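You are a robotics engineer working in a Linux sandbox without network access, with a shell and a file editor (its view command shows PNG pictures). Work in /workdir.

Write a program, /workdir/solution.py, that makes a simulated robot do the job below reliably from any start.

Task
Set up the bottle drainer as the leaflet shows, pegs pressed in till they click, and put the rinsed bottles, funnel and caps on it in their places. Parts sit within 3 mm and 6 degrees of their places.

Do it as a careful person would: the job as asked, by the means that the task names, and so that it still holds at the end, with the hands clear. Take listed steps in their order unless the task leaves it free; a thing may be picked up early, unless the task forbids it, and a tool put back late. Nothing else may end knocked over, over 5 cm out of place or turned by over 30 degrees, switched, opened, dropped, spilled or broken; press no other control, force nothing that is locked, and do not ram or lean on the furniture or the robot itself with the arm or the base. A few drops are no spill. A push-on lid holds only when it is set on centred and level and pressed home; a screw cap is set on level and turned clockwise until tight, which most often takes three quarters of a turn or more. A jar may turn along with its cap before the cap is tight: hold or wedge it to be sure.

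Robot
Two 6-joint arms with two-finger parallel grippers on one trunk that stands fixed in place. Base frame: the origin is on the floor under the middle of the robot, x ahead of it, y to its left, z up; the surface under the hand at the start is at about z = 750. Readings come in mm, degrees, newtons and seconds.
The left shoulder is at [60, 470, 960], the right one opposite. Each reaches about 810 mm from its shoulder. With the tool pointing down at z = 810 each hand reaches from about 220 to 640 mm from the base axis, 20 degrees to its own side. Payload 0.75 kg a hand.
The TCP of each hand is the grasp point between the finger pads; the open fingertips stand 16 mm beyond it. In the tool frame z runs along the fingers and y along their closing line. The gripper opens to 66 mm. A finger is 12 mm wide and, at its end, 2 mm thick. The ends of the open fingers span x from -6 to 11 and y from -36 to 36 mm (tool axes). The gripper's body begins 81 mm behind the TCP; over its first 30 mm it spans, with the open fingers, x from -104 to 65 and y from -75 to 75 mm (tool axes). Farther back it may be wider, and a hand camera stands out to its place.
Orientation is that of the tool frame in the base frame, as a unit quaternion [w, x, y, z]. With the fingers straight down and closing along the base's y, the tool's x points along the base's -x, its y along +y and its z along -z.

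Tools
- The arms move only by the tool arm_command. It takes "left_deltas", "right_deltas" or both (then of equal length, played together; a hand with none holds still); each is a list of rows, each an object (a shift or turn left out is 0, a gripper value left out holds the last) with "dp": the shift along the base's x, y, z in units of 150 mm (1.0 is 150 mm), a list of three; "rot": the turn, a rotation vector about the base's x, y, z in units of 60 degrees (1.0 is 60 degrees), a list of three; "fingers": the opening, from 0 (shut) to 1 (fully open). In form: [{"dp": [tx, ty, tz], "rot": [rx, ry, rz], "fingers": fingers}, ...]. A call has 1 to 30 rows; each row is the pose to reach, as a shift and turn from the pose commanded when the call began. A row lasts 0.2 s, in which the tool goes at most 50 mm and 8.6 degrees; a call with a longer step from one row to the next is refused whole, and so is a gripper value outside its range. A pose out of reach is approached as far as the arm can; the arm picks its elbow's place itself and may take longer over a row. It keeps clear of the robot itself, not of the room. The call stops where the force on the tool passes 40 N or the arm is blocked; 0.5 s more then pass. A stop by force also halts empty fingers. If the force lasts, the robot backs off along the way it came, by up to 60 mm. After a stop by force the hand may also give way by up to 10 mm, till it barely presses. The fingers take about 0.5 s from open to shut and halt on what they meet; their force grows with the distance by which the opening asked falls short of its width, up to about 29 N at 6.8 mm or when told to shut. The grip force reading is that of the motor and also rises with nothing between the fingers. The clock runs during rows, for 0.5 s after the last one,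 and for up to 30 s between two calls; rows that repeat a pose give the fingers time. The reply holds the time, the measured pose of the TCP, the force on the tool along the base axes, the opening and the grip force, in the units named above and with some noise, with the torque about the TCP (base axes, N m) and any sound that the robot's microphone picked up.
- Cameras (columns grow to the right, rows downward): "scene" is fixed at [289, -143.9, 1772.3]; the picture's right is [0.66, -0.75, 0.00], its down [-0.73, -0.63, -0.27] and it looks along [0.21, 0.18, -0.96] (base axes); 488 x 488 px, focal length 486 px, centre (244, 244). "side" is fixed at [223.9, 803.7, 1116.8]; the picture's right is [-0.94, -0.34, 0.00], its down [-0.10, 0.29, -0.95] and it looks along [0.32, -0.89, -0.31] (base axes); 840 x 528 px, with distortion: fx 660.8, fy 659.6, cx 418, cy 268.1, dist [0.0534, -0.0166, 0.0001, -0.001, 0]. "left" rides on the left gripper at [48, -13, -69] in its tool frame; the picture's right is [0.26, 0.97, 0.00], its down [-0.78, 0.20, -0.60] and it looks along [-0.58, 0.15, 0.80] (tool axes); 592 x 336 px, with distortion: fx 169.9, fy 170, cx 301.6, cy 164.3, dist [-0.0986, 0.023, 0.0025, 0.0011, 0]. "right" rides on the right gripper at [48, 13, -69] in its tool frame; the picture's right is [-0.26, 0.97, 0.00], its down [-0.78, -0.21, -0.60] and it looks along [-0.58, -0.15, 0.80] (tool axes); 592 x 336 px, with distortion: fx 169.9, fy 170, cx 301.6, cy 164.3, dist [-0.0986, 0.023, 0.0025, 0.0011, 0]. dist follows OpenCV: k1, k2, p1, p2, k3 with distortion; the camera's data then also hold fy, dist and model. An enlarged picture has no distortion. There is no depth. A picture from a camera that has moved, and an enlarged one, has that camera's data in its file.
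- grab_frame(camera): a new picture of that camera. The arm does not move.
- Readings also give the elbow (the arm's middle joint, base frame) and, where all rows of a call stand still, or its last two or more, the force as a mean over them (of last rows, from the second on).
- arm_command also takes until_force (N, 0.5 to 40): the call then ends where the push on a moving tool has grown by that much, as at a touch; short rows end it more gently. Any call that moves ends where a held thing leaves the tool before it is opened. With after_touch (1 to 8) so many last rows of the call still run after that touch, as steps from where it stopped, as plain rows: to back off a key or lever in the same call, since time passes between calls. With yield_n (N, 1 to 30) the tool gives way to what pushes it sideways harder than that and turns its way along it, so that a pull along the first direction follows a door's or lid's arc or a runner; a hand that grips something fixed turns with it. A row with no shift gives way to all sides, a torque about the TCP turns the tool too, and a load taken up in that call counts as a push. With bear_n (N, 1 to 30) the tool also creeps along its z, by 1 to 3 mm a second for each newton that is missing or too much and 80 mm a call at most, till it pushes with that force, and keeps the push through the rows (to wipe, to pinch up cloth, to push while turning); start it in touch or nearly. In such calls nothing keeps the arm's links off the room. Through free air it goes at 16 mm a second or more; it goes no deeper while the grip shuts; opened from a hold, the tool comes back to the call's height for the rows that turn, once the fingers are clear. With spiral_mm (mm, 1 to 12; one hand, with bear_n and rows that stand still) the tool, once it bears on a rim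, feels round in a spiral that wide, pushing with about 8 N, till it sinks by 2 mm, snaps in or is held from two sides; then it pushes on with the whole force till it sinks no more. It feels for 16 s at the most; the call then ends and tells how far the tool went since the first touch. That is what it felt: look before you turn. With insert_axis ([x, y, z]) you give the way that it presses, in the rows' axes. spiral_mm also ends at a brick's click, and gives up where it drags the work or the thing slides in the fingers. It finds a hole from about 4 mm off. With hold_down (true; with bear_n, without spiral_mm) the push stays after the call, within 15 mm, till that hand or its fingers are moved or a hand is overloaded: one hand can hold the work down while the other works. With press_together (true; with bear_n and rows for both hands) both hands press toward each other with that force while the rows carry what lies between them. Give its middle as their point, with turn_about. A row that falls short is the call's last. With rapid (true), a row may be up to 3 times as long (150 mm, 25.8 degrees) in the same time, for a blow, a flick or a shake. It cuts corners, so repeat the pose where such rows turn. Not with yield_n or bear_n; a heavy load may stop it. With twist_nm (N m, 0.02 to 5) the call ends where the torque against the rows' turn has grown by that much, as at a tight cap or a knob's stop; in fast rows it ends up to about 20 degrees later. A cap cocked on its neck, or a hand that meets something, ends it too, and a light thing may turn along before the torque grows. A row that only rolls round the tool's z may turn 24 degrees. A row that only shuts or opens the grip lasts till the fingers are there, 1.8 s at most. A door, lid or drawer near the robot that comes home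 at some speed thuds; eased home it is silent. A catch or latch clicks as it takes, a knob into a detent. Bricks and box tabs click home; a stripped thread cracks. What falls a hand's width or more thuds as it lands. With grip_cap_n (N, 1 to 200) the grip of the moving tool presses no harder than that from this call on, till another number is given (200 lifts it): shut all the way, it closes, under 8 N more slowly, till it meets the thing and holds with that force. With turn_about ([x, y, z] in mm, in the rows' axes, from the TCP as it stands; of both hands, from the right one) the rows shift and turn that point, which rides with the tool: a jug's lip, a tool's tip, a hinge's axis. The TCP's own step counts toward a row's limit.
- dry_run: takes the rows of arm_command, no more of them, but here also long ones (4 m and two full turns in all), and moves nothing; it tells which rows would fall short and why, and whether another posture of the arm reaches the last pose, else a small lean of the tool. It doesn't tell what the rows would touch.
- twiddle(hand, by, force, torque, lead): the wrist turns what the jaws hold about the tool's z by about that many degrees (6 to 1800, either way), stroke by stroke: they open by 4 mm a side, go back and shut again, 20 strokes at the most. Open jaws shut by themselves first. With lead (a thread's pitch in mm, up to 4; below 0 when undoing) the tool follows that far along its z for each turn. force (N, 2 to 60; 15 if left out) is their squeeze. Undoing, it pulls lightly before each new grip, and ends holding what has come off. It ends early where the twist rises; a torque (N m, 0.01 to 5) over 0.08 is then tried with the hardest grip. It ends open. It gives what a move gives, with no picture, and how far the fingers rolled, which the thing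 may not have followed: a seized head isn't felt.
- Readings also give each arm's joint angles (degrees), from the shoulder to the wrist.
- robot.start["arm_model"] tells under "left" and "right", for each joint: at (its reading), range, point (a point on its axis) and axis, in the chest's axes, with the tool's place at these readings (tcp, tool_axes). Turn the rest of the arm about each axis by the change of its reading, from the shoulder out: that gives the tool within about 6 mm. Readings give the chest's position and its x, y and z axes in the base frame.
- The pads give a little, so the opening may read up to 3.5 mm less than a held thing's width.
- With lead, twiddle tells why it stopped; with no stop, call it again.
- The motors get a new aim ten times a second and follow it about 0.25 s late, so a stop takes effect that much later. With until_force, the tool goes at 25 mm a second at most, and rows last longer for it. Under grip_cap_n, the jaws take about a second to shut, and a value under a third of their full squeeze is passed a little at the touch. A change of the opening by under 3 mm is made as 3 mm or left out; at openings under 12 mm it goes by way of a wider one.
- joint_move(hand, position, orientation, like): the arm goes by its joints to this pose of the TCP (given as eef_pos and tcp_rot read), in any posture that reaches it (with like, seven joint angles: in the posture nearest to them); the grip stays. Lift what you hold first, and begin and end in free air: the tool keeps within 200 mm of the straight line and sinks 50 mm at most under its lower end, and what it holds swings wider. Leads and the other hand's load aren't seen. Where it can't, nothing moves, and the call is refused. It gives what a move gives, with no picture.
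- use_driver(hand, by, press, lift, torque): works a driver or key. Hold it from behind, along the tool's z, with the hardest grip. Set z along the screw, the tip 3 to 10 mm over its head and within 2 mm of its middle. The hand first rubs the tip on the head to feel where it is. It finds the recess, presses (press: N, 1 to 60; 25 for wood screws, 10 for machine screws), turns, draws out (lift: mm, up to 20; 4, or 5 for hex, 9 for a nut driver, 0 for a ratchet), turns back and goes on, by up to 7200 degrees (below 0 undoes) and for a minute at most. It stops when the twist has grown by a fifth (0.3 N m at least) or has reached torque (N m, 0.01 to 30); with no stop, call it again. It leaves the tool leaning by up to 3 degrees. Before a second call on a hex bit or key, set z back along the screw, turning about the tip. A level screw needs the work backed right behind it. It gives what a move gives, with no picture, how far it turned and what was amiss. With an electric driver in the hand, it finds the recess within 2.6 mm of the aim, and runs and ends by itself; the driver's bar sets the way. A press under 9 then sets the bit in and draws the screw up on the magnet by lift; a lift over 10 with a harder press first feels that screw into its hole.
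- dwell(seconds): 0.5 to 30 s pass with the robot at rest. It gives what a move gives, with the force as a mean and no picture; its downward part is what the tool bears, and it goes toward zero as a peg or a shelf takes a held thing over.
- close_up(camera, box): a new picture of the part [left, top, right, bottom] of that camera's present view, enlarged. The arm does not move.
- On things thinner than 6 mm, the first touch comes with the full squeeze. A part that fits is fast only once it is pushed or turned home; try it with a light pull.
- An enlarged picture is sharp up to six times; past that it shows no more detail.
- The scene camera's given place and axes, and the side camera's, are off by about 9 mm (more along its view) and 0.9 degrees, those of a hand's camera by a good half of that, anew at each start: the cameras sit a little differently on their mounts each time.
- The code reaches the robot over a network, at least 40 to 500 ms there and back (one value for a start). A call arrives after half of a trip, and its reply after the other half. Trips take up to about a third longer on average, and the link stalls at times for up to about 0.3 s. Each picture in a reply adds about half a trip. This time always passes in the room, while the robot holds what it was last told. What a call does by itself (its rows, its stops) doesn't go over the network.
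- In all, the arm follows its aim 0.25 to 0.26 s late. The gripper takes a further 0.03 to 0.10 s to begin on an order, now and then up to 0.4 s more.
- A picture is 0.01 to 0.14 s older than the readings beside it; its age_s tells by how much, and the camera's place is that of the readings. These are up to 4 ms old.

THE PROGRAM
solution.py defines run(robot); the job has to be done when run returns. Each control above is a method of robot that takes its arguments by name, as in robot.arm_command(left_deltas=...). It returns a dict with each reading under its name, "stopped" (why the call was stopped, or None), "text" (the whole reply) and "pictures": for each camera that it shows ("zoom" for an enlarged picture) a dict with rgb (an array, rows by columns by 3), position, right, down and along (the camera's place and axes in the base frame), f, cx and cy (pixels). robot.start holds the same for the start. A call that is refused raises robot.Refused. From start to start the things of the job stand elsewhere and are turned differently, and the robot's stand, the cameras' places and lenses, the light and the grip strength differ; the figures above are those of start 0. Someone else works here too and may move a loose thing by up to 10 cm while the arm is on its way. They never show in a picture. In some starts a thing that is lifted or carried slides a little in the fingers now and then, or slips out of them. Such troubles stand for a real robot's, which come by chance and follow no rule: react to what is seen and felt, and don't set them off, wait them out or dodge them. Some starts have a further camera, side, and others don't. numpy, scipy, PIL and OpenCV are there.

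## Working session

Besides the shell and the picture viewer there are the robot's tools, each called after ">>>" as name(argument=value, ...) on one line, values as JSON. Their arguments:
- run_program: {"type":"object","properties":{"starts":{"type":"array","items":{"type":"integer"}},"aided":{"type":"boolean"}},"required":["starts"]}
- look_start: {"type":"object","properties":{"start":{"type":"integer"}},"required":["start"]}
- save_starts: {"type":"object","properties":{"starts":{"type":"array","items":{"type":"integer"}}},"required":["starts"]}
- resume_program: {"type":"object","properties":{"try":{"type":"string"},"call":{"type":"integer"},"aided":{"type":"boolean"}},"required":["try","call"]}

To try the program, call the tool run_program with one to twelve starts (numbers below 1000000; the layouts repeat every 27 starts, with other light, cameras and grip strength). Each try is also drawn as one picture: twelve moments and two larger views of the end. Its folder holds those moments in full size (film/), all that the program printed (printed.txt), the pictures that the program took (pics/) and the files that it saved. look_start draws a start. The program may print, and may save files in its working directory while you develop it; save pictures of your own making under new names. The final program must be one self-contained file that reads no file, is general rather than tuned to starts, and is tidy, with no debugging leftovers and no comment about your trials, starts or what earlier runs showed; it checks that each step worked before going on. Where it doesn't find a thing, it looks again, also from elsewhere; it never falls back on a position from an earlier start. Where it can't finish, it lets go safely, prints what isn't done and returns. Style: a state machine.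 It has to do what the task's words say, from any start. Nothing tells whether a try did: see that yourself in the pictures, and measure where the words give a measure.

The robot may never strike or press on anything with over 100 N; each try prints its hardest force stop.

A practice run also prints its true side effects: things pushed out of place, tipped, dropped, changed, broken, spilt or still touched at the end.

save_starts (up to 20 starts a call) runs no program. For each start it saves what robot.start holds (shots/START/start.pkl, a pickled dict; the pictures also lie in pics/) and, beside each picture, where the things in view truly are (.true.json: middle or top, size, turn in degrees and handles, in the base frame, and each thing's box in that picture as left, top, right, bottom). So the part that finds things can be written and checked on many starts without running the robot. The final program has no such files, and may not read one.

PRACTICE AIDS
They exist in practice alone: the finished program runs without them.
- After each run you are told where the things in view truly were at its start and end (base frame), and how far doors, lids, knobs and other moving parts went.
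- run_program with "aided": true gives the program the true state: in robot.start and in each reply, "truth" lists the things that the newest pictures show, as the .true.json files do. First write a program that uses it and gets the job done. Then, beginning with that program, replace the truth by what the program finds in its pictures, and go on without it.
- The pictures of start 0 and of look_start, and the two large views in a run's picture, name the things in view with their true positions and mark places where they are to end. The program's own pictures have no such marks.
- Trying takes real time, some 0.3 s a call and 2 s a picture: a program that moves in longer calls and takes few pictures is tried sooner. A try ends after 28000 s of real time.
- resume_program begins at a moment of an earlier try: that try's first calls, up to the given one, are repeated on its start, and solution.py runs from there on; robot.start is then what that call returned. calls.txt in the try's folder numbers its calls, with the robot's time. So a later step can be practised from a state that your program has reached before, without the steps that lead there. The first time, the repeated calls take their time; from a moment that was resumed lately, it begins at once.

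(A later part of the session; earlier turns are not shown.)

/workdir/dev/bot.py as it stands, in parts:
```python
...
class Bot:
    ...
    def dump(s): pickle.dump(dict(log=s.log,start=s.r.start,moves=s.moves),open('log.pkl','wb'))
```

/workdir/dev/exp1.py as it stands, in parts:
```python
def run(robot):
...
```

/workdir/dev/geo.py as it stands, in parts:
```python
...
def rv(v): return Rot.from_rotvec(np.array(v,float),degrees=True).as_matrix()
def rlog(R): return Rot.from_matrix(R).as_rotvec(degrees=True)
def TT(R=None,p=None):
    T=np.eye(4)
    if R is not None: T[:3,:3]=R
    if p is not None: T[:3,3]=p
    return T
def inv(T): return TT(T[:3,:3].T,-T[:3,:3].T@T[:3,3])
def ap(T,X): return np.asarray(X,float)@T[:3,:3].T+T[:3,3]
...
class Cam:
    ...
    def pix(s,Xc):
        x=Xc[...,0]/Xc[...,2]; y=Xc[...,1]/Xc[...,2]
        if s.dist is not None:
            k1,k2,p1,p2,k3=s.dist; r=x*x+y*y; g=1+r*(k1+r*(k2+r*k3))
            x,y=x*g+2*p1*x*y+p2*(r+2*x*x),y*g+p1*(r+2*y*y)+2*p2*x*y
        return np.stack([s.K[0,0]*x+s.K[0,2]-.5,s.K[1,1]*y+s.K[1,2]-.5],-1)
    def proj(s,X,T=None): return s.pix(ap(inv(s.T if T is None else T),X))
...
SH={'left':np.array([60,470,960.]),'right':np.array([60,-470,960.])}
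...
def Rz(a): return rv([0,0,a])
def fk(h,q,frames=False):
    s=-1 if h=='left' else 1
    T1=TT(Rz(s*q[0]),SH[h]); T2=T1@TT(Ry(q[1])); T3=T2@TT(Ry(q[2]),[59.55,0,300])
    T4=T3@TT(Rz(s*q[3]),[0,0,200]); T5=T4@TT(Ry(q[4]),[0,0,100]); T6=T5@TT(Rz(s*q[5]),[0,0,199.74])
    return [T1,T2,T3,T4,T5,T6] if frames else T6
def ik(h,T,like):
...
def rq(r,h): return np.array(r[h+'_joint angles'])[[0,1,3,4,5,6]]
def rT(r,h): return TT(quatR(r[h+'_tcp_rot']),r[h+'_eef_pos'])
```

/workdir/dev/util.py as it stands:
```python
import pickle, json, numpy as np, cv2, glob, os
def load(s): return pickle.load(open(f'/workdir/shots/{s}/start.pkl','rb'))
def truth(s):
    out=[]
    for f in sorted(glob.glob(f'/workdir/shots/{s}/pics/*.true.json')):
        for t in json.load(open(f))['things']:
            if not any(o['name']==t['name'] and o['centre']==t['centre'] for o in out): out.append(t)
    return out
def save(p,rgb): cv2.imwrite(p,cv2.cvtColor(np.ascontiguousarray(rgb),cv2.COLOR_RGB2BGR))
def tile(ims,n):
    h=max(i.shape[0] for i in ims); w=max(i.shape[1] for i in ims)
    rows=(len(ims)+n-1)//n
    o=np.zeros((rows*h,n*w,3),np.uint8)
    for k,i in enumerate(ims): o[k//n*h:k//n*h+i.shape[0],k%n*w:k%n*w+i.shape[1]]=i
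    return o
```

>>> run_program(starts=[13,22])

```text
start 13: the program ran to its end; ended at 589 s after 487 calls; force stops 0; side effects: none; picture: runs/008_start13/film.png
truly, at the start (base frame, mm): bottle drainer middle [427.0, -9.0, 762.0], turned -93.0 degrees; cap rail middle [366.0, -294.0, 768.0], turned -90.0 degrees; rinsed pink bottle middle [462.0, 368.0, 771.0], turned -93.0 degrees; rinsed cap middle [300.0, -198.0, 763.0], turned -90.0 degrees; rinsed green bottle middle [458.0, 293.0, 771.0], turned -93.0 degrees; rinsed cap middle [300.0, -246.0, 763.0], turned -90.0 degrees; rinsed orange bottle middle [303.0, 301.0, 769.0], turned -93.0 degrees; rinsed cap middle [300.0, -294.0, 763.0], turned -90.0 degrees; rinsed purple bottle middle [300.0, 226.0, 769.0], turned -93.0 degrees; rinsed cap middle [300.0, -342.0, 763.0], turned -90.0 degrees; rinsed yellow bottle middle [307.0, 376.0, 769.0], turned -93.0 degrees; rinsed cap middle [300.0, -390.0, 763.0], turned -90.0 degrees; small funnel middle [462.0, 219.0, 787.0], turned -93.0 degrees; long peg middle [428.0, -194.0, 830.0], turned -90.0 degrees; long peg middle [428.0, -234.0, 830.0], turned -90.0 degrees; long peg middle [428.0, -274.0, 830.0], turned -90.0 degrees
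truly, at the end (base frame, mm): bottle drainer middle [427.0, -9.0, 762.0], turned -93.0 degrees; cap rail middle [366.0, -294.0, 768.0], turned -90.0 degrees; rinsed pink bottle middle [462.0, 368.0, 771.0], turned -93.0 degrees; rinsed cap middle [300.0, -198.0, 763.0], turned -90.0 degrees; rinsed green bottle middle [458.0, 293.0, 771.0], turned -93.0 degrees; rinsed cap middle [300.0, -246.0, 763.0], turned -90.0 degrees; rinsed orange bottle middle [303.0, 301.0, 769.0], turned -93.0 degrees; rinsed cap middle [300.0, -294.0, 763.0], turned -90.0 degrees; rinsed purple bottle middle [300.0, 226.0, 769.0], turned -93.0 degrees; rinsed cap middle [300.0, -342.0, 763.0], turned -90.0 degrees; rinsed yellow bottle middle [307.0, 376.0, 769.0], turned -93.0 degrees; rinsed cap middle [300.0, -390.0, 763.0], turned -90.0 degrees; small funnel middle [462.0, 219.0, 787.0], turned -93.0 degrees; long peg middle [428.0, -194.0, 830.0], turned -90.0 degrees; long peg middle [428.0, -234.0, 830.0], turned -90.0 degrees; long peg middle [428.0, -274.0, 830.0], turned -90.0 degrees
[ 5.14768631e+01  1.47480694e+01  9.91094987e+01 -2.84217094e-14
  3.11424319e+01  2.84217094e-14] [51.05769488 13.68701024 99.41676872  1.05540009 33.15149366 -1.06678903]
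[52.54140276 17.16883239 95.46162889  0.         32.36953872  0.        ] [ 5.23344052e+01  1.63022133e+01  9.65521444e+01  4.42390672e-01
  3.33083271e+01 -2.06019691e-02]

start 22: the program ran to its end; ended at 640 s after 487 calls; force stops 0; side effects: none; picture: runs/008_start22/film.png
truly, at the start (base frame, mm): bottle drainer middle [557.0, -48.0, 762.0], turned -88.0 degrees; cap rail middle [477.0, -338.0, 768.0], turned -85.0 degrees; rinsed pink bottle middle [604.0, 309.0, 771.0], turned -91.0 degrees; rinsed cap middle [403.0, -247.0, 763.0], turned -85.0 degrees; rinsed green bottle middle [603.0, 234.0, 771.0], turned -91.0 degrees; rinsed cap middle [407.0, -295.0, 763.0], turned -85.0 degrees; rinsed orange bottle middle [448.0, 236.0, 769.0], turned -91.0 degrees; rinsed cap middle [411.0, -343.0, 763.0], turned -85.0 degrees; rinsed purple bottle middle [447.0, 161.0, 769.0], turned -91.0 degrees; rinsed cap middle [415.0, -391.0, 763.0], turned -85.0 degrees; rinsed yellow bottle middle [449.0, 311.0, 769.0], turned -91.0 degrees; rinsed cap middle [419.0, -439.0, 763.0], turned -85.0 degrees; small funnel middle [609.0, 160.0, 787.0], turned -91.0 degrees; long peg middle [531.0, -233.0, 830.0], turned -85.0 degrees; long peg middle [534.0, -273.0, 830.0], turned -85.0 degrees; long peg middle [537.0, -312.0, 830.0], turned -85.0 degrees
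truly, at the end (base frame, mm): bottle drainer middle [557.0, -48.0, 762.0], turned -88.0 degrees; cap rail middle [477.0, -338.0, 768.0], turned -85.0 degrees; rinsed pink bottle middle [604.0, 309.0, 771.0], turned -91.0 degrees; rinsed cap middle [403.0, -247.0, 763.0], turned -85.0 degrees; rinsed green bottle middle [603.0, 234.0, 771.0], turned -91.0 degrees; rinsed cap middle [407.0, -295.0, 763.0], turned -85.0 degrees; rinsed orange bottle middle [448.0, 236.0, 769.0], turned -91.0 degrees; rinsed cap middle [411.0, -343.0, 763.0], turned -85.0 degrees; rinsed purple bottle middle [447.0, 161.0, 769.0], turned -91.0 degrees; rinsed cap middle [415.0, -391.0, 763.0], turned -85.0 degrees; rinsed yellow bottle middle [449.0, 311.0, 769.0], turned -91.0 degrees; rinsed cap middle [419.0, -439.0, 763.0], turned -85.0 degrees; small funnel middle [609.0, 160.0, 787.0], turned -91.0 degrees; long peg middle [531.0, -233.0, 830.0], turned -84.0 degrees; long peg middle [534.0, -273.0, 830.0], turned -85.0 degrees; long peg middle [537.0, -312.0, 830.0], turned -85.0 degrees
[40.33440557 25.8488046  81.68954299  0.         37.46165242  0.        ] [39.91540713 25.97128475 81.45322171  0.70515415 39.04431308 -0.54641884]
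[46.18526082 39.94125585 57.36700451  0.         47.69173963  0.        ] [45.98656446 38.73184009 60.28751622  0.23848085 46.90104661 -0.06365356]
```

```bash
cd /workdir/dev; cat > deck.py <<'E'
HOLES=np.array([[x,y,0.] for x in(58,-8) for y in(82,0,-82)])
LINES=[s*y for s in(1,-1) for y in(27.8,41,54.2)]
def deck_samples():
    P=[];N=[];W=[]
    for c in HOLES:
        for a in np.arange(16)*np.pi/8:
            n=np.array([np.cos(a),np.sin(a),0]); P.append(c+9.1*n); N.append(n); W.append(2.2)
    for y in LINES:
        for x in np.linspace(-32,80,12): P.append([x,y,0]); N.append([0,1,0]); W.append(4)
    return np.array(P),np.array(N,float),np.array(W)
DP,DN,DW=deck_samples()
def deck_template(xs,ys):
    X,Y=np.meshgrid(xs,ys,indexing='ij'); im=np.ones(X.shape,np.float32)
    for c in HOLES:
        r=np.hypot(X-c[0],Y-c[1]); im[(r<4.4)]=.35; im[(r>8)&(r<10.2)]=.4
    for y in LINES: im[(abs(Y-y)<2)&(X>-39)&(X<87)]=.65
    return im
def pose_of(v): return TT(rv(v[3:]),v[:3])
def red(cam): return cam.rgb.astype(np.float32)@np.array([.6,.3,.1],np.float32)
def coarse(cam,T,span=60):
    g=red(cam); xs=np.arange(-50-span,95+span,1.); ys=np.arange(-105-span,105+span,1.)
    X,Y=np.meshgrid(xs,ys,indexing='ij'); Xc=ap(inv(T),np.stack([X,Y,0*X],-1)); Xc[...,2]=np.maximum(Xc[...,2],1)
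    uv=cam.pix(Xc).astype(np.float32)
    o=cv2.remap(g,uv[...,0],uv[...,1],cv2.INTER_LINEAR)
    bg=cv2.morphologyEx(o,cv2.MORPH_CLOSE,np.ones((13,13))); d=np.clip((bg-o)/(bg+20),0,.5)*(bg>.5*np.percentile(bg,95))
    d=cv2.GaussianBlur(d.astype(np.float32),(0,0),1.5)
    t=1-deck_template(np.arange(-14,15.),np.arange(-14,15.)+0)[...]*0
    r=np.hypot(*np.mgrid[-15:16,-15:16]); t=cv2.GaussianBlur((((r<4.4)|((r>8)&(r<10.2)))).astype(np.float32),(0,0),1.9)
    m=cv2.matchTemplate(d,t,cv2.TM_CCOEFF_NORMED); m*=cv2.matchTemplate(d,t,cv2.TM_CCOEFF)>3
    pk=np.argwhere((m==cv2.dilate(m,np.ones((9,9))))&(m>.55)); C=np.array([[xs[i+15],ys[j+15]] for i,j in pk])
    if len(C)<4: return None
    c=C[:,0]+1j*C[:,1]; H=HOLES[:,0]+1j*HOLES[:,1]; best=(0,)
    for a in range(len(c)):
        for b in range(len(c)):
            for i in range(6):
                for j in range(i):
                    if a==b: continue
                    k=(c[a]-c[b])/(H[i]-H[j])
                    if abs(k-1)>.2: continue
                    pr=c[a]+k*(H-H[i]); D=abs(pr[:,None]-c[None]); e=D.min(1)
                    sc=np.sum(np.maximum(0,1-(e/14)**2))-abs(pr-H).mean()/200
                    if sc>best[0]: best=(sc,D.argmin(1),e<12)
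    if best[0]<3 or best[2].sum()<4: return None
    uv=cam.proj(np.c_[C[best[1]],np.zeros(6)][best[2]],T); P=HOLES[best[2]]
    f=lambda v: np.r_[(cam.proj(P,T@pose_of(v))-uv).ravel(),v/30]
    return T@pose_of(least_squares(f,np.zeros(6)).x)
def ridges(cam,T,g,reach):
    o=np.arange(-reach-5,reach+5.01,.25); P=DP[:,None]+o[None,:,None]*DN[:,None]
    uv=cam.proj(P,T); ok=(uv>1).all((1,2))&(uv[...,0]<g.shape[1]-2).all(1)&(uv[...,1]<g.shape[0]-2).all(1)
    v=map_coordinates(g,[uv[...,1],uv[...,0]],order=1)
    off=np.zeros(len(DP))
    for w in(2.2,4):
        i=np.flatnonzero(DW==w); k=int(round((w/2+1.6)*4)); vv=cv2.GaussianBlur(v[i].astype(np.float32),(9,1),2)
        n=int(reach*4); c=len(o)//2; idx=np.arange(c-n,c+n+1)
        s=(vv[:,idx-k]+vv[:,idx+k])/2-vv[:,idx]; j=np.clip(s.argmax(1),1,len(idx)-2); r=np.arange(len(i))
        a,b,cc=s[r,j-1],s[r,j],s[r,j+1]; off[i]=o[idx[j]]+.25*np.clip((a-cc)/(2*(a-2*b+cc)-1e-6),-1,1)
        lo,hi=vv[r,idx[j]-k],vv[r,idx[j]+k]
        ok[i]&=(b>.06*(lo+hi)/2)&(abs(lo-hi)<.9*b)&(s.argmax(1)==j)&(np.minimum(lo,hi)>.45*np.percentile(v,90))
    return ok,off
def deck_fit(cam,T):
    g=red(cam)
    for reach in(2.5,1.5,1.5):
        ok,off=ridges(cam,T,g,reach)
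        if ok.sum()<30: return None
        P=DP[ok]; tang=np.cross([0,0,1],DN[ok]); uv=cam.proj(P+off[ok,None]*DN[ok],T)
        t=cam.proj(P+tang,T)-cam.proj(P,T); n=t[:,::-1]*[1,-1]/np.linalg.norm(t,axis=1)[:,None]
        f=lambda v: ((cam.proj(P,T@pose_of(v))-uv)*n).sum(1)
        r=least_squares(f,np.zeros(6),loss='cauchy',f_scale=.3); T=T@pose_of(r.x)
    e=f(r.x); J=r.jac
    return dict(T=T,n=ok.sum(),rms=np.median(abs(e))*1.48,sd=np.sqrt(np.diag(np.linalg.inv(J.T@J)))*np.median(abs(e))*1.48,P=P,uv=uv,nrm=n,ok=ok)
E
cat > an1.py <<'E'
from util import *; from geo import *
exec(open('deck.py').read())
np.set_printoptions(precision=2,suppress=True,linewidth=200)
for run,F in(('008_start13',TT(Rz(-3),[427,-9,770])),('008_start22',TT(Rz(2),[557,-48,770]))):
    L=pickle.load(open(f'../runs/{run}/log.pkl','rb'))['log']; out=[]
    for l in L:
        c=Cam(l['pic']); T0=inv(F)@c.T
        T=coarse(c,T0); r=None if T is None else deck_fit(c,T)
        if r is None: print(l['cam'],l['tag'],'fail',T is None); continue
        out.append(dict(l,fit=r,F=F,Tc=c.T))
        if l['cam']=='scene': print(r['n'],r['rms'],r['sd'],(F@r['T'])[:3,3]-c.T[:3,3]); continue
        h=l['cam']; Tr=rT(l['read'],h); E=F@r['T']@inv(c.T)
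        if run[-2:]=='13' and len(out)%2: print(h,l['tag'],r['n'],'%.2f'%r['rms'],r['sd'][[0,2,3]],rq(l['read'],h),'dp',ap(E,Tr[:3,3])-Tr[:3,3],'rot',rlog(E[:3,:3]),'tool',Tr[:3,:3].T@rlog(E[:3,:3]))
    pickle.dump(out,open(f'{run}.pkl','wb'))
E
python3 an1.py
```

```text
168 0.34729859861759566 [7.77 9.83 1.81 0.57 0.43 0.12] [9.32 6.61 0.09]
right hys0 117 0.09 [0.33 0.16 0.06] [49.1 14.3 99.   1.  32.3 -1.3] dp [-4.26 -2.67 -4.03] rot [ 0.57 -1.31  1.96] tool [-0.59 -1.28 -1.98]
right hys1 121 0.07 [0.25 0.11 0.05] [51.3 13.9 98.6  0.8 32.6 -0.9] dp [-3.7  -2.43 -3.82] rot [ 0.53 -1.11  2.04] tool [-0.73 -1.1  -1.98]
right hys2 122 0.10 [0.35 0.15 0.06] [51.2 14.3 97.   1.2 32.4 -1.3] dp [-3.84 -2.42 -3.83] rot [ 0.54 -1.24  1.98] tool [-0.66 -1.18 -1.98]
right hys3 115 0.08 [0.3  0.13 0.06] [51.2 14.5 98.8 -1.4 32.5 -1.3] dp [-3.69 -2.89 -3.94] rot [ 0.57 -1.04  2.05] tool [-0.73 -1.15 -1.94]
right hys4 120 0.07 [0.23 0.1  0.04] [51.2 14.6 98.7  0.9 30.7 -1.1] dp [-3.61 -2.44 -3.48] rot [ 0.51 -1.22  1.92] tool [-0.61 -1.14 -1.93]
right hys5 123 0.08 [0.26 0.1  0.05] [51.2 14.7 98.6  1.3 32.8 -3.5] dp [-3.94 -2.94 -3.76] rot [ 0.63 -1.11  2.05] tool [-0.7  -1.19 -1.98]
right rand 91 0.08 [0.81 0.53 0.11] [ 55.9  11.1  80.6 -17.3  75.7  22.7] dp [-7.3  -2.89 -4.58] rot [0.57 0.62 3.14] tool [-1.75 -0.42 -2.71]
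right rand fail False
right rand 94 0.09 [1.43 0.59 0.16] [ 37.3  41.4  29.4   8.3 103.8  21.4] dp [-8.12 -0.46 -0.96] rot [ 1.72 -0.49  3.32] tool [-1.61 -0.45 -3.38]
right rand 73 0.10 [1.75 0.41 0.21] [ 81.1  14.3  99.2 -48.4  49.7 158.8] dp [-4.58  5.76 -4.42] rot [-1.81 -0.25  1.82] tool [ 0.53  0.12 -2.52]
right rand 61 0.09 [3.3  2.99 0.62] [ 52.9 -11.4 109.9  -4.2  63.2 119.3] dp [ 1.29  2.38 -1.97] rot [1.4  0.66 2.92] tool [ 0.24  2.37 -2.28]
right rand 89 0.09 [0.49 0.57 0.12] [ 19.5  11.4 105.8  47.5  55.4  17.4] dp [-4.44  2.03  2.98] rot [ 1.13 -2.78  0.82] tool [-1.72 -0.97 -2.4 ]
right rand 98 0.11 [0.63 0.35 0.12] [ 38.    4.4 108.2  37.8  40.    2.8] dp [-5.11  0.12 -0.78] rot [ 1.27 -2.33  1.25] tool [-1.33 -1.4  -2.21]
right rand 76 0.10 [1.98 0.64 0.3 ] [ 74.3  15.3  85.5 -21.2  64.3 145.7] dp [-5.71 10.35 -3.68] rot [-1.47 -0.11  2.53] tool [ 0.5  -0.18 -2.88]
right rand fail False
right rand 69 0.10 [2.19 0.88 0.21] [ 83.2  13.7  94.3 -51.9  78.5  31.8] dp [-4.87 -5.79 -7.39] rot [-1.8   1.6   1.95] tool [-1.39  0.19 -2.76]
right rand 75 0.08 [1.08 0.42 0.16] [ 74.   14.   93.  -17.   65.6 131.1] dp [-5.78  7.81 -1.43] rot [-0.59  0.87  2.53] tool [ 0.69  0.78 -2.53]
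right rand 56 0.10 [1.87 1.7  0.53] [ 63.4  26.9  58.6 -14.8 105.2  55. ] dp [-11.44  -1.81  -6.56] rot [1.4  1.14 3.15] tool [-1.86  0.06 -3.12]
right rand fail False
right rand 38 0.11 [2.35 1.43 0.17] [ 83.2 -19.1 128.1 -52.5  56.9  61.5] dp [18.19 -6.26  6.61] rot [-2.6   2.67  3.66] tool [-3.07  2.34 -3.52]
right rand 63 0.09 [3.68 1.17 0.44] [ 79.9  -8.5 110.2 -31.7  51.2  43.7] dp [-6.02 -2.58 -7.35] rot [-0.2  -0.44  2.43] tool [-1.13 -0.44 -2.17]
right rand 93 0.14 [0.62 0.66 0.12] [ 26.7   1.8 109.6  27.7  45.5   9.6] dp [-5.95  1.22 -0.86] rot [ 0.8  -2.26  1.66] tool [-1.26 -1.25 -2.31]
right rand fail False
right rand 112 0.10 [0.42 0.22 0.07] [ 51.6  26.   72.3 -19.7  69.2  -8.6] dp [-5.02 -5.41 -4.88] rot [0.61 0.77 2.92] tool [-1.37 -1.24 -2.47]
right rand fail False
right rand 83 0.06 [0.9  0.16 0.14] [64.4 35.9 49.1 -8.8 92.3 22.8] dp [-9.22 -3.98 -4.  ] rot [1.53 0.6  3.25] tool [-1.87 -0.94 -2.98]
right rand 45 0.10 [3.69 4.76 0.25] [ 36.8 -13.8 131.9  43.1  45.5  52.6] dp [-5.15  5.7  12.78] rot [ 0.03 -1.67  1.55] tool [-0.28 -0.25 -2.25]
right rand fail False
right rand 44 0.07 [0.56 1.27 0.11] [ 34.3   4.5 104.   -1.6  54.8 -10.8] dp [-7.41 -2.9  -0.39] rot [ 0.57 -0.62  2.44] tool [-0.63 -1.03 -2.28]
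right rand 94 0.08 [0.83 0.68 0.19] [40.1 19.6 76.2 18.4 73.2 71.3] dp [-7.52  6.64  2.84] rot [ 1.22 -1.54  2.22] tool [-1.27  0.12 -2.68]
right rand 70 0.11 [1.68 0.4  0.3 ] [ 71.   21.2  80.3 -12.7  65.5  48.5] dp [-8.26  0.08 -3.83] rot [0.49 0.42 2.84] tool [-1.46  0.21 -2.51]
left hys0 150 0.13 [0.32 0.13 0.07] [54.4 16.8 96.   0.3 33.2 -0.3] dp [-4.81  3.53 -5.3 ] rot [ 3.58 -0.64 -2.82] tool [-0.57  2.55  3.78]
left hys1 151 0.12 [0.28 0.11 0.06] [52.5 18.4 95.7  0.6 32.9 -0.7] dp [-4.98  2.82 -4.47] rot [ 3.64 -0.4  -2.9 ] tool [-0.53  2.67  3.8 ]
left hys2 150 0.13 [0.35 0.14 0.07] [52.6 16.7 97.2  0.  33.1  0.1] dp [-4.96  3.01 -4.54] rot [ 3.67 -0.4  -2.87] tool [-0.58  2.67  3.8 ]
left hys3 154 0.12 [0.32 0.13 0.06] [52.5 17.  95.3  1.8 33.2 -0.2] dp [-5.41  2.51 -5.19] rot [ 3.61 -0.59 -2.83] tool [-0.66  2.55  3.81]
left hys4 150 0.11 [0.28 0.11 0.06] [52.5 17.1 95.7  0.5 34.8 -0.3] dp [-4.99  3.29 -4.51] rot [ 3.57 -0.4  -2.85] tool [-0.58  2.6   3.73]
left hys5 155 0.13 [0.32 0.14 0.07] [52.5 17.2 95.6  0.2 32.9  1.6] dp [-5.08  2.83 -4.99] rot [ 3.63 -0.46 -2.82] tool [-0.61  2.59  3.78]
left rand 94 0.19 [1.71 2.06 0.5 ] [ 60.1  -4.5 108.1 -11.6  54.9  59.2] dp [-4.   -0.77  0.95] rot [ 3.78 -0.68 -2.03] tool [-2.86  0.26  3.26]
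left rand 131 0.09 [0.52 0.31 0.06] [ 77.2  21.3  80.  -49.   65.5 139.4] dp [ 4.18 -2.36  5.27] rot [ 3.27 -1.33 -0.75] tool [-0.35 -1.86  3.07]
left rand 111 0.12 [1.14 0.39 0.16] [ 76.3  22.2  72.6 -19.9  76.6 135.2] dp [ 6.61 -1.03  3.66] rot [ 3.03 -0.69 -1.94] tool [-0.77 -2.04  2.94]
left rand 63 0.17 [7.2  1.94 0.51] [ 89.2  49.8  32.9 -52.5 114.    4. ] dp [-5.34  6.77  1.21] rot [ 3.07 -0.45  0.54] tool [-1.53  2.13  1.73]
left rand 96 0.17 [1.72 1.28 0.42] [ 66.4   6.5  86.2 -12.2  69.6  76.7] dp [-2.3  -0.75 -0.08] rot [ 3.35 -0.93 -1.96] tool [-2.48 -0.77  3.04]
left rand 92 0.14 [1.66 1.52 0.24] [ 56.4 -27.1 131.9   3.9  41.1 112.3] dp [5.73 1.72 1.27] rot [ 2.66 -0.47 -3.18] tool [-2.02 -0.69  3.58]
left rand 167 0.13 [0.35 0.28 0.1 ] [53.8 32.1 65.9 -3.9 52.7 52.6] dp [-2.63 -0.58 -1.58] rot [ 3.45 -0.26 -2.55] tool [-2.34  1.02  3.46]
left rand 138 0.12 [0.79 0.56 0.14] [47.4 30.3 51.4 -4.2 92.8 19.5] dp [-3.09  1.48  1.36] rot [ 3.04  0.98 -2.23] tool [-1.97  2.18  2.55]
left rand 55 0.10 [1.29 0.7  0.31] [ 65.2  -6.5 124.3   0.9  30.6 110.1] dp [ 2.86 -1.45  0.34] rot [ 2.96 -0.99 -3.21] tool [-2.1  -0.96  3.84]
left rand 97 0.13 [1.45 0.49 0.3 ] [ 78.8  27.1  69.2 -24.7  81.8  96. ] dp [ 0.9  -1.18  1.31] rot [ 3.2  -0.85 -1.59] tool [-1.96 -1.45  2.75]
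left rand 164 0.10 [0.34 0.42 0.07] [24.5 23.3 82.9 35.5 70.6 60.6] dp [ 0.29 -2.4   1.92] rot [ 0.97  0.35 -4.03] tool [-2.79  0.57  3.03]
left rand 103 0.14 [1.2  1.69 0.3 ] [ 66.4 -23.  126.  -27.9  40.7 107.4] dp [6.01 0.67 2.94] rot [ 3.4  -0.75 -1.75] tool [-1.9  -0.3   3.39]
left rand 148 0.09 [0.3  0.23 0.08] [ 71.8  26.3  73.5 -31.9  62.6  55.1] dp [-1.62  1.34 -1.58] rot [ 3.77 -1.1  -1.18] tool [-2.51  0.48  3.22]
left rand 142 0.11 [0.51 0.16 0.1 ] [49.7 26.  71.8  3.9 69.7 -3.3] dp [-4.44  4.44 -0.47] rot [ 3.15  0.07 -2.88] tool [-1.22  2.69  3.08]
left rand 131 0.12 [0.56 0.59 0.11] [ 85.9  25.4  75.7 -54.7  90.5  56.2] dp [-1.51  1.38  0.43] rot [ 3.28 -1.09  0.2 ] tool [-2.55  0.17  2.34]
left rand 130 0.13 [1.44 0.52 0.16] [ 68.7  26.5  56.2  -9.7  87.5 132. ] dp [ 5.82 -0.17  2.42] rot [ 2.74 -0.48 -2.09] tool [-0.75 -2.09  2.68]
left rand 146 0.09 [0.33 0.2  0.07] [ 64.6  31.3  66.7 -25.8  65.3  13.2] dp [-2.13  5.35 -1.38] rot [ 3.77 -0.52 -1.39] tool [-1.58  2.09  3.09]
left rand 140 0.15 [0.45 0.77 0.11] [26.6 14.6 87.9 15.8 68.6 19.5] dp [-3.12 -2.18  1.87] rot [ 2.33  1.23 -3.68] tool [-2.11  2.37  3.22]
left rand 100 0.13 [1.3  0.34 0.12] [ 65.9  -2.4 109.2 -19.7  44.8   8.3] dp [-0.03  6.22 -2.93] rot [ 3.9  -0.98 -1.92] tool [-0.93  2.49  3.58]
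left rand 125 0.13 [1.14 0.25 0.24] [43.3 38.3 50.8 28.9 83.1 34.4] dp [-2.26  2.4   0.5 ] rot [ 1.65 -0.   -3.6 ] tool [-2.23  1.8   2.74]
left rand 131 0.13 [0.65 0.43 0.09] [ 56.1  -6.7 116.4 -29.5  30.7  28.1] dp [-0.4   3.   -4.59] rot [ 4.1  -0.84 -1.42] tool [-1.29  2.03  3.71]
left rand 115 0.13 [0.64 0.87 0.13] [ 27.   -4.4 119.7  40.3  42.5  22. ] dp [-3.62 -4.23  0.85] rot [ 1.48  0.45 -4.46] tool [-1.62  2.71  3.51]
left rand 159 0.14 [0.27 0.19 0.08] [ 61.8  21.2  91.3 -22.   32.3  51.4] dp [-2.06  1.13 -3.54] rot [ 3.79 -1.08 -2.  ] tool [-1.98  1.25  3.75]
168 0.27379169423255434 [4.49 4.15 0.91 0.22 0.24 0.05] [-4.   13.22 -2.9 ]
right rand fail False
right rand fail False
right rand fail False
right rand fail False
right rand fail False
right rand fail False
right rand fail False
right rand fail False
right rand fail False
right rand fail False
right rand fail False
right rand fail False
right rand fail False
right rand fail False
right rand fail False
right rand fail False
right rand fail False
right rand fail False
right rand fail False
right rand fail True
right rand fail False
right rand fail False
right rand fail False
right rand fail True
right rand fail False
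right rand fail False
right rand fail False
right rand fail True
right rand fail False
left rand fail False
left rand fail False
left rand fail False
left rand fail False
left rand fail False
left rand fail False
left rand fail False
left rand fail False
left rand fail False
left rand fail False
left rand fail False
left rand fail False
left rand fail False
left rand fail False
left rand fail False
left rand fail False
left rand fail False
left rand fail False
left rand fail False
left rand fail False
left rand fail False
```

```bash
cd /workdir/dev; cat > an2.py <<'E'
from util import *; from geo import *
exec(open('deck.py').read())
np.set_printoptions(precision=2,suppress=True,linewidth=200)
def axes(h,q):
    Fs=fk(h,q,True); s=-1 if h=='left' else 1
    A=np.array([F[:3,2]*s if j in(0,3,5) else F[:3,1] for j,F in enumerate(Fs)])
    P=np.array([F[:3,3] for F in Fs]); P[5]=P[4]
    return Fs,A,P
def grav(h,q):
    Fs,A,P=axes(h,q)
    ms=[(1,ap(Fs[1],[20,0,200]),.8),(2,ap(Fs[2],[0,0,105]),.3),(3,ap(Fs[3],[0,0,50]),.4),(4,ap(Fs[4],[0,0,45]),.1),(5,ap(Fs[5],[-5,0,-90]),.6)]
    return np.array([sum(np.cross((c-P[j])/1000,[0,0,-9.81*m])@A[j] for k,c,m in ms if k>=j) for j in range(6)])
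def model(v,h,o):
    q=o['q']; qq=q+v[:6]+v[6:12]*o['tau']+v[24:30]*o['dir']
    return pose_of(v[18:24]*[1,1,1,1,1,1])@fk(h,qq)@pose_of(v[12:18])@inv(fk(h,q))@o['Tc']
if __name__=='__main__':
  for run in('008_start13','008_start22'):
    O=pickle.load(open(run+'.pkl','rb'))
    for h in('right','left'):
        S=[o for o in O if o['cam']==h and o['fit']['n']>60 and o['fit']['rms']<.2]
        for o in S:
            r=rq(o['read'],h); o['q']=(r+ik(h,rT(o['read'],h),r))/2; o['tau']=grav(h,o['q']); o['c']=Cam(o['pic']); o['dir']=np.zeros(6)
            f=o['fit']; e=lambda v:((o['c'].proj(f['P'],f['T']@pose_of(v))-f['uv'])*f['nrm']).sum(1)
            J=np.array([(e(np.eye(6)[i]*.01)-e(np.zeros(6)))/.01 for i in range(6)]).T
            C=np.linalg.inv(J.T@J)*.2**2+np.diag([.3]*3+[.06]*3)**2; o['W']=np.linalg.cholesky(np.linalg.inv(C)).T
        def err(v,o):
            D=inv(o['F']@o['fit']['T'])@model(v,h,o); return np.r_[D[:3,3],rlog(D[:3,:3])]
        for name,sd in(('joints',[5]*6+[1e-4]*6+[6]*3+[1]*3+[1]*3+[.01,.01,.1]+[1e-4]*6),('flex',[5]*6+[1]*6+[6]*3+[1]*3+[1]*3+[.01,.01,.1]+[1e-4]*6),('flex+base',[5]*6+[1]*6+[6]*3+[5]*3+[50]*3+[3]*3+[1e-4]*6)):
            sd=np.array(sd)
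            r=least_squares(lambda x:np.r_[np.concatenate([o['W']@err(x*sd,o) for o in S]),x],np.zeros(30),loss='soft_l1',f_scale=2); v=r.x*sd
            E=np.array([err(v,o) for o in S]); Wn=np.array([o['W']@err(v,o) for o in S])
            print(run,h,len(S),name,'chi %.2f'%np.sqrt((Wn**2).mean()),'mad',np.median(abs(E),0)*1.48,'\n   dq',v[:6],'flex',v[6:12],'cam',v[12:18],'base',v[18:24])
E
python3 an2.py
```

```text
008_start13 right 44 joints chi 0.61 mad [1.31 0.95 0.41 0.12 0.16 0.15] 
   dq [-0.33  0.1  -0.28  1.37 -0.54 -3.47] flex [-0. -0. -0. -0. -0. -0.] cam [ 5.65  0.69  3.36 -0.31 -0.37 -0.13] base [-3.74 -1.    0.28  0.01  0.   -0.24]
008_start13 right 44 flex chi 0.60 mad [1.48 0.99 0.44 0.12 0.17 0.13] 
   dq [-0.32  0.17 -0.31  1.37 -0.52 -3.47] flex [-0.   -0.01 -0.   -0.07 -0.11 -0.73] cam [ 5.67  0.72  3.01 -0.31 -0.36 -0.13] base [-3.69 -1.06  0.05  0.01  0.   -0.24]
008_start13 right 44 flex+base chi 0.57 mad [1.   0.84 0.51 0.16 0.13 0.11] 
   dq [-0.33  0.16 -0.25  1.35 -0.5  -1.84] flex [-0.   -0.   -0.03 -0.09 -0.09 -0.64] cam [ 5.68  0.7   3.   -0.27 -0.37 -1.84] base [-5.61  0.12  0.74  0.07  0.13 -0.28]
008_start13 left 56 joints chi 0.69 mad [0.5  0.78 0.35 0.15 0.06 0.08] 
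   dq [ 0.24  0.32 -0.37 -1.4   2.31 -2.11] flex [-0. -0.  0. -0. -0.  0.] cam [ 3.41 -4.91 -3.28 -0.01  0.4   0.08] base [ 4.15 -0.61 -0.73  0.   -0.   -0.24]
008_start13 left 56 flex chi 0.68 mad [0.54 0.62 0.31 0.12 0.06 0.08] 
   dq [ 0.24  0.38 -0.56 -1.4   2.34 -2.11] flex [-0.   -0.    0.04 -0.12 -0.16  0.11] cam [ 3.4  -4.95 -3.7  -0.02  0.42  0.08] base [ 4.18 -0.51 -1.12  0.   -0.   -0.24]
008_start13 left 56 flex+base chi 0.66 mad [0.53 0.6  0.36 0.13 0.07 0.08] 
   dq [ 0.26  0.35 -0.51 -1.37  2.34 -1.06] flex [-0.   -0.    0.04 -0.08 -0.18  0.18] cam [ 3.46 -4.82 -3.87 -0.    0.44  1.06] base [ 6.2  -0.3  -1.69  0.01 -0.11 -0.28]
008_start22 right 25 joints chi 0.65 mad [0.77 0.58 0.47 0.1  0.12 0.17] 
   dq [-0.37 -0.07 -0.12  0.58  1.79  0.4 ] flex [ 0. -0. -0.  0. -0. -0.] cam [  4.93   2.78 -12.06  -0.74  -0.1    0.02] base [ 4.01 -0.52  0.01  0.    0.01  0.2 ]
008_start22 right 25 flex chi 0.63 mad [0.8  0.6  0.44 0.1  0.11 0.17] 
   dq [-0.37  0.05 -0.5   0.58  1.82  0.4 ] flex [-0.   -0.02  0.11  0.1  -0.16 -0.35] cam [  5.01   2.87 -12.02  -0.75  -0.1    0.02] base [ 4.16 -0.63  0.36  0.    0.    0.2 ]
008_start22 right 25 flex+base chi 0.56 mad [0.58 0.61 0.46 0.12 0.08 0.13] 
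   dq [-0.24  0.23 -0.03  0.53  1.83  0.19] flex [ 0.   -0.   -0.03  0.17  0.06 -0.43] cam [  5.11   3.31 -12.37  -0.59  -0.14   0.18] base [ 6.27  5.21  2.94  0.37 -0.02  0.12]
008_start22 left 25 joints chi 0.72 mad [0.71 0.86 0.43 0.18 0.07 0.1 ] 
   dq [-0.57  0.1  -0.24  2.07 -1.13 -4.89] flex [-0.  0. -0.  0. -0. -0.] cam [-0.29 -2.86 -1.31 -0.04 -0.28  0.18] base [-4.05  0.5   0.97 -0.   -0.    0.24]
008_start22 left 25 flex chi 0.66 mad [0.69 0.64 0.35 0.17 0.07 0.09] 
   dq [-0.58 -0.19 -0.7   2.06 -0.97 -4.87] flex [-0.    0.04  0.15 -0.11 -0.68 -0.14] cam [-0.12 -3.09 -2.67 -0.05 -0.28  0.18] base [-3.4   0.18  0.45 -0.   -0.    0.21]
008_start22 left 25 flex+base chi 0.61 mad [0.68 0.75 0.42 0.15 0.08 0.08] 
   dq [-0.61  0.46 -1.27  2.   -1.07 -2.6 ] flex [ 0.    0.02  0.28  0.15 -0.55 -0.1 ] cam [-0.12 -3.32 -1.55 -0.1  -0.31  2.6 ] base [-2.88 -5.72  5.11 -0.36 -0.09  0.28]
```

```bash
cd /workdir/dev; cat > an3.py <<'E'
from util import *; from geo import *
from an2 import grav
from PIL import Image, ImageDraw
def plot(series,W=480,H=240,title='',yl=None,pts=False):
    im=np.full((H,W,3),255,np.uint8)
    xs=np.concatenate([s[0] for s in series]); ys=np.concatenate([s[1] for s in series])
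    x0,x1=xs.min(),xs.max(); y0,y1=yl or (ys.min(),ys.max())
    f=lambda x,y:(int(40+(x-x0)/(x1-x0+1e-9)*(W-50)),int(H-20-(y-y0)/(y1-y0+1e-9)*(H-40)))
    for y in np.linspace(y0,y1,5): cv2.line(im,f(x0,y),f(x1,y),(220,220,220)); cv2.putText(im,'%.1f'%y,(0,f(x0,y)[1]+4),0,.4,(0,0,0))
    for x in np.linspace(x0,x1,5): cv2.putText(im,'%.1f'%x,(f(x,y0)[0]-14,H-4),0,.4,(0,0,0))
    cols=[(220,0,0),(0,0,220),(0,150,0),(200,120,0),(150,0,150),(0,150,150)]
    for s,c in zip(series,cols):
        P=[f(x,y) for x,y in zip(*s)]
        for p in P: cv2.circle(im,p,2,c,-1)
        if not pts:
            for a,b in zip(P,P[1:]): cv2.line(im,a,b,c)
    cv2.putText(im,title,(50,13),0,.5,(0,0,0)); return im
if __name__=='__main__':
    ims=[]
    Ms=[pickle.load(open(f'../runs/{run}/log.pkl','rb'))['moves'] for run in('008_start13','008_start22')]
    for j in range(6):
        S=[]
        for M in Ms:
            for h in('right','left'):
                m=[x for x in M if x['h']==h and x['tag']==f'hys{j}']
                qc=np.array([x['qc'][j] for x in m]); q=np.array([rq(x['read'],h)[j] for x in m])
                S.append((qc-qc[0],q-qc))
        ims.append(plot(S,title=f'J{j+1} q-qc vs qc'))
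    for j in range(6):
        S=[[[],[]],[[],[]]]
        for M in Ms:
            for a,x in zip(M,M[1:]):
                if x['tag']=='rand' and a['h']==x['h']:
                    k=int(x['qc'][j]>a['qc'][j]); S[k][0].append(grav(x['h'],x['qc'])[j]); S[k][1].append(rq(x['read'],x['h'])[j]-x['qc'][j])
        ims.append(plot([(np.array(a),np.array(b)) for a,b in S],title=f'J{j+1} err vs grav, red=neg dir',pts=True))
    save('../v/a.png',tile(ims,3))
E
python3 an3.py
```

```text
(no output)
```

View /workdir/v/a.png

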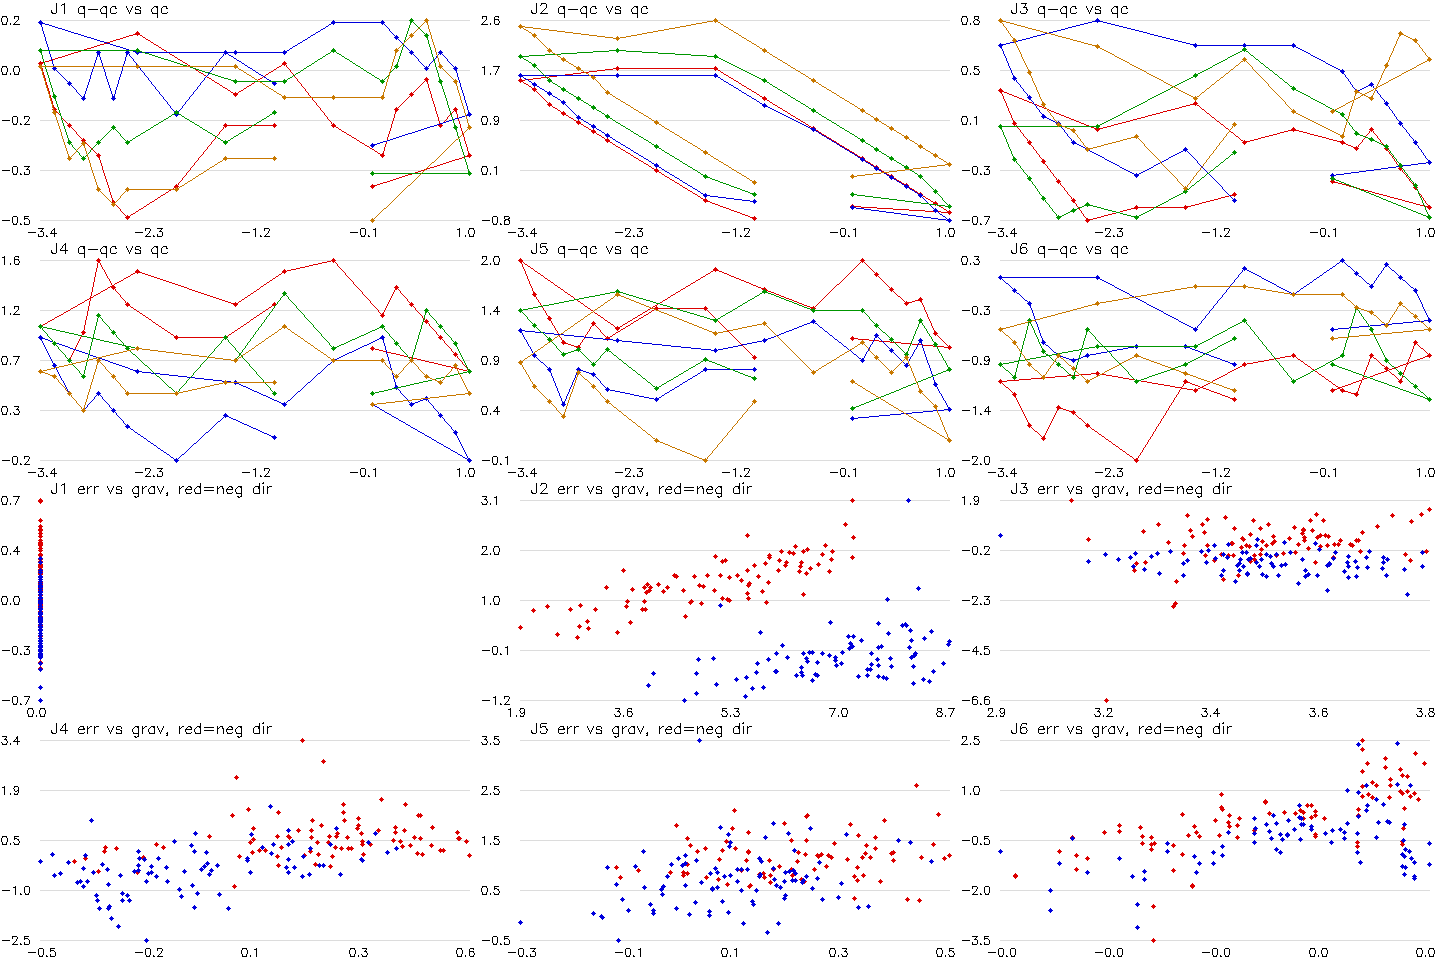

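```bash
cd /workdir/dev; cat > an4.py <<'E'
from an2 import *
for run in('008_start13','008_start22'):
    O=pickle.load(open(run+'.pkl','rb'))
    S=[o for o in O if o['cam']!='scene' and o['fit']['n']>60 and o['fit']['rms']<.2]
    for o in S:
        h=o['cam']; r=rq(o['read'],h); o['q']=(r+ik(h,rT(o['read'],h),r))/2; o['tau']=grav(h,o['q']); o['c']=Cam(o['pic'])
        f=o['fit']; e=lambda v:((o['c'].proj(f['P'],f['T']@pose_of(v))-f['uv'])*f['nrm']).sum(1)
        J=np.array([(e(np.eye(6)[i]*.01)-e(np.zeros(6)))/.01 for i in range(6)]).T
        C=np.linalg.inv(J.T@J)*.15**2+np.diag([.15]*3+[.03]*3)**2; o['W']=np.linalg.cholesky(np.linalg.inv(C)).T
        o['M']=inv(fk(h,o['q']))@o['Tc']
        o['M2']=inv(rT(o['read'],h))@o['Tc']
    Mm={h:np.mean([o['M2'] for o in S if o['cam']==h],0) for h in SH}
    for h in SH: print('mount scatter',np.std([o['M2'][:3,3] for o in S if o['cam']==h],0), np.std([o['M'][:3,3] for o in S if o['cam']==h],0))
    def err(v,o):
        h=o['cam']; a=v[:21] if h=='left' else v[21:42]; g=v[42:]
        Tc=TT(None,a[18:21])@fk(h,o['q']+a[:6]+a[6:12]*o['tau'])@pose_of(a[12:18])@o['M']
        Tf=o['fit']['T'].copy(); Tf[:3,3]*=1+g[4]/100
        D=inv(o['F']@TT(Rz(g[3]),g[:3])@Tf)@Tc; return np.r_[D[:3,3],rlog(D[:3,:3])]
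    for name,fl,bs in(('joints',1e-4,1e-4),('flex',1,1e-4),('base',1e-4,5),('both',1,5)):
        sd=np.array(([5]*6+[fl]*6+[6]*3+[.7]*3+[bs]*3)*2+[5,5,5,2,1])
        r=least_squares(lambda x:np.r_[np.concatenate([o['W']@err(x*sd,o) for o in S]),x],np.zeros(47),loss='soft_l1',f_scale=2); v=r.x*sd
        print(run,name,'cost %.1f'%r.cost,len(S)*6,'deck',v[42:])
        for a in(v[:21],v[21:42]): print('   dq',a[:6],'flex',a[6:12],'cam',a[12:18],'base',a[18:21])
E
python3 an4.py
```

```text
mount scatter [0.2  0.21 0.16] [0.2  0.21 0.2 ]
mount scatter [0.64 0.72 0.27] [0.65 0.67 0.27]
008_start13 joints cost 258.5 600 deck [-0.54  5.79  0.74  0.76 -0.19]
   dq [-0.26  0.3  -0.33 -1.4   2.31 -2.14] flex [-0. -0.  0. -0. -0. -0.] cam [ 3.39 -4.93 -2.88 -0.01  0.4   0.04] base [-0.  0. -0.]
   dq [ 0.15  0.01 -0.25  1.36 -0.52 -3.56] flex [ 0.  0. -0. -0. -0. -0.] cam [ 5.38  0.68  3.55 -0.31 -0.35 -0.07] base [-0. -0.  0.]
008_start13 flex cost 247.5 600 deck [-0.68  5.84  1.14  0.76 -0.19]
   dq [-0.26  0.3  -0.58 -1.39  2.34 -2.13] flex [ 0.   -0.    0.07 -0.05 -0.16 -0.05] cam [ 3.41 -4.98 -3.27 -0.01  0.41  0.04] base [ 0.  0. -0.]
   dq [ 0.16  0.06 -0.23  1.37 -0.49 -3.56] flex [-0.   -0.   -0.02 -0.15 -0.11 -0.82] cam [ 5.38  0.71  3.   -0.3  -0.34 -0.07] base [-0.  0.  0.]
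008_start13 base cost 254.0 600 deck [-0.36  3.24  0.32  0.59 -0.19]
   dq [-0.09  0.27 -0.33 -1.4   2.32 -2.13] flex [ 0.  0.  0. -0. -0. -0.] cam [ 3.36 -4.95 -2.98 -0.01  0.4   0.04] base [ 1.55 -1.45 -0.71]
   dq [-0.01  0.1  -0.28  1.36 -0.54 -3.56] flex [ 0. -0.  0. -0. -0. -0.] cam [ 5.49  0.69  3.77 -0.31 -0.37 -0.07] base [-1.35 -1.68  0.4 ]
008_start13 both cost 244.4 600 deck [-0.43  3.29  0.58  0.59 -0.19]
   dq [-0.09  0.28 -0.53 -1.39  2.35 -2.13] flex [ 0.    0.    0.06 -0.08 -0.19  0.14] cam [ 3.38 -4.99 -3.49 -0.01  0.42  0.04] base [ 1.61 -1.51 -0.95]
   dq [ 0.    0.14 -0.28  1.37 -0.52 -3.56] flex [ 0.   -0.   -0.01 -0.08 -0.06 -1.11] cam [ 5.5   0.71  3.45 -0.3  -0.36 -0.07] base [-1.33 -1.68  0.37]
mount scatter [0.16 0.17 0.18] [0.18 0.2  0.22]
mount scatter [0.62 0.75 0.23] [0.63 0.76 0.25]
008_start22 joints cost 132.1 300 deck [-0.77 -6.44  0.47 -0.81 -0.34]
   dq [-0.13 -0.09 -0.04  2.07 -1.17 -5.09] flex [ 0.  0. -0. -0. -0. -0.] cam [-0.68 -2.95 -0.83  0.   -0.24  0.09] base [0. 0. 0.]
   dq [-0.92 -0.11 -0.08  0.58  1.82  0.45] flex [-0.  0.  0.  0. -0. -0.] cam [  4.79   2.78 -11.56  -0.72  -0.1    0.01] base [ 0. -0. -0.]
008_start22 flex cost 114.9 300 deck [-1.62 -6.3   0.55 -0.81 -0.37]
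   dq [-0.1  -0.22 -0.28  2.07 -1.05 -5.07] flex [-0.    0.03  0.06 -0.15 -0.49 -0.14] cam [-0.48 -3.12 -2.12 -0.02 -0.26  0.09] base [-0.  0.  0.]
   dq [-0.89 -0.16 -0.73  0.6   1.87  0.47] flex [-0.   -0.    0.22  0.15 -0.31 -0.75] cam [  4.9    2.99 -11.64  -0.72  -0.09   0.01] base [ 0. -0. -0.]
008_start22 base cost 128.2 300 deck [-0.36 -3.28 -0.2  -0.59 -0.29]
   dq [-0.31  0.17 -0.24  2.08 -1.18 -5.06] flex [ 0.  0. -0.  0. -0. -0.] cam [-0.52 -3.   -0.51 -0.01 -0.27  0.09] base [-1.81  2.22  1.26]
   dq [-0.67 -0.14 -0.1   0.58  1.84  0.47] flex [ 0.  0. -0.  0. -0.  0.] cam [  4.76   2.83 -11.73  -0.71  -0.08   0.01] base [ 2.07  0.96 -1.06]
008_start22 both cost 114.3 300 deck [-0.88 -3.02  0.19 -0.59 -0.34]
   dq [-0.3  -0.12 -0.44  2.07 -1.05 -5.06] flex [ 0.    0.02  0.09 -0.13 -0.49 -0.15] cam [-0.47 -3.15 -1.92 -0.02 -0.26  0.09] base [-1.45  1.77  0.12]
   dq [-0.65 -0.12 -0.75  0.59  1.88  0.49] flex [-0.   -0.01  0.22  0.14 -0.33 -0.76] cam [  4.93   3.01 -11.7   -0.71  -0.09   0.01] base [ 2.27  1.18 -0.31]
```

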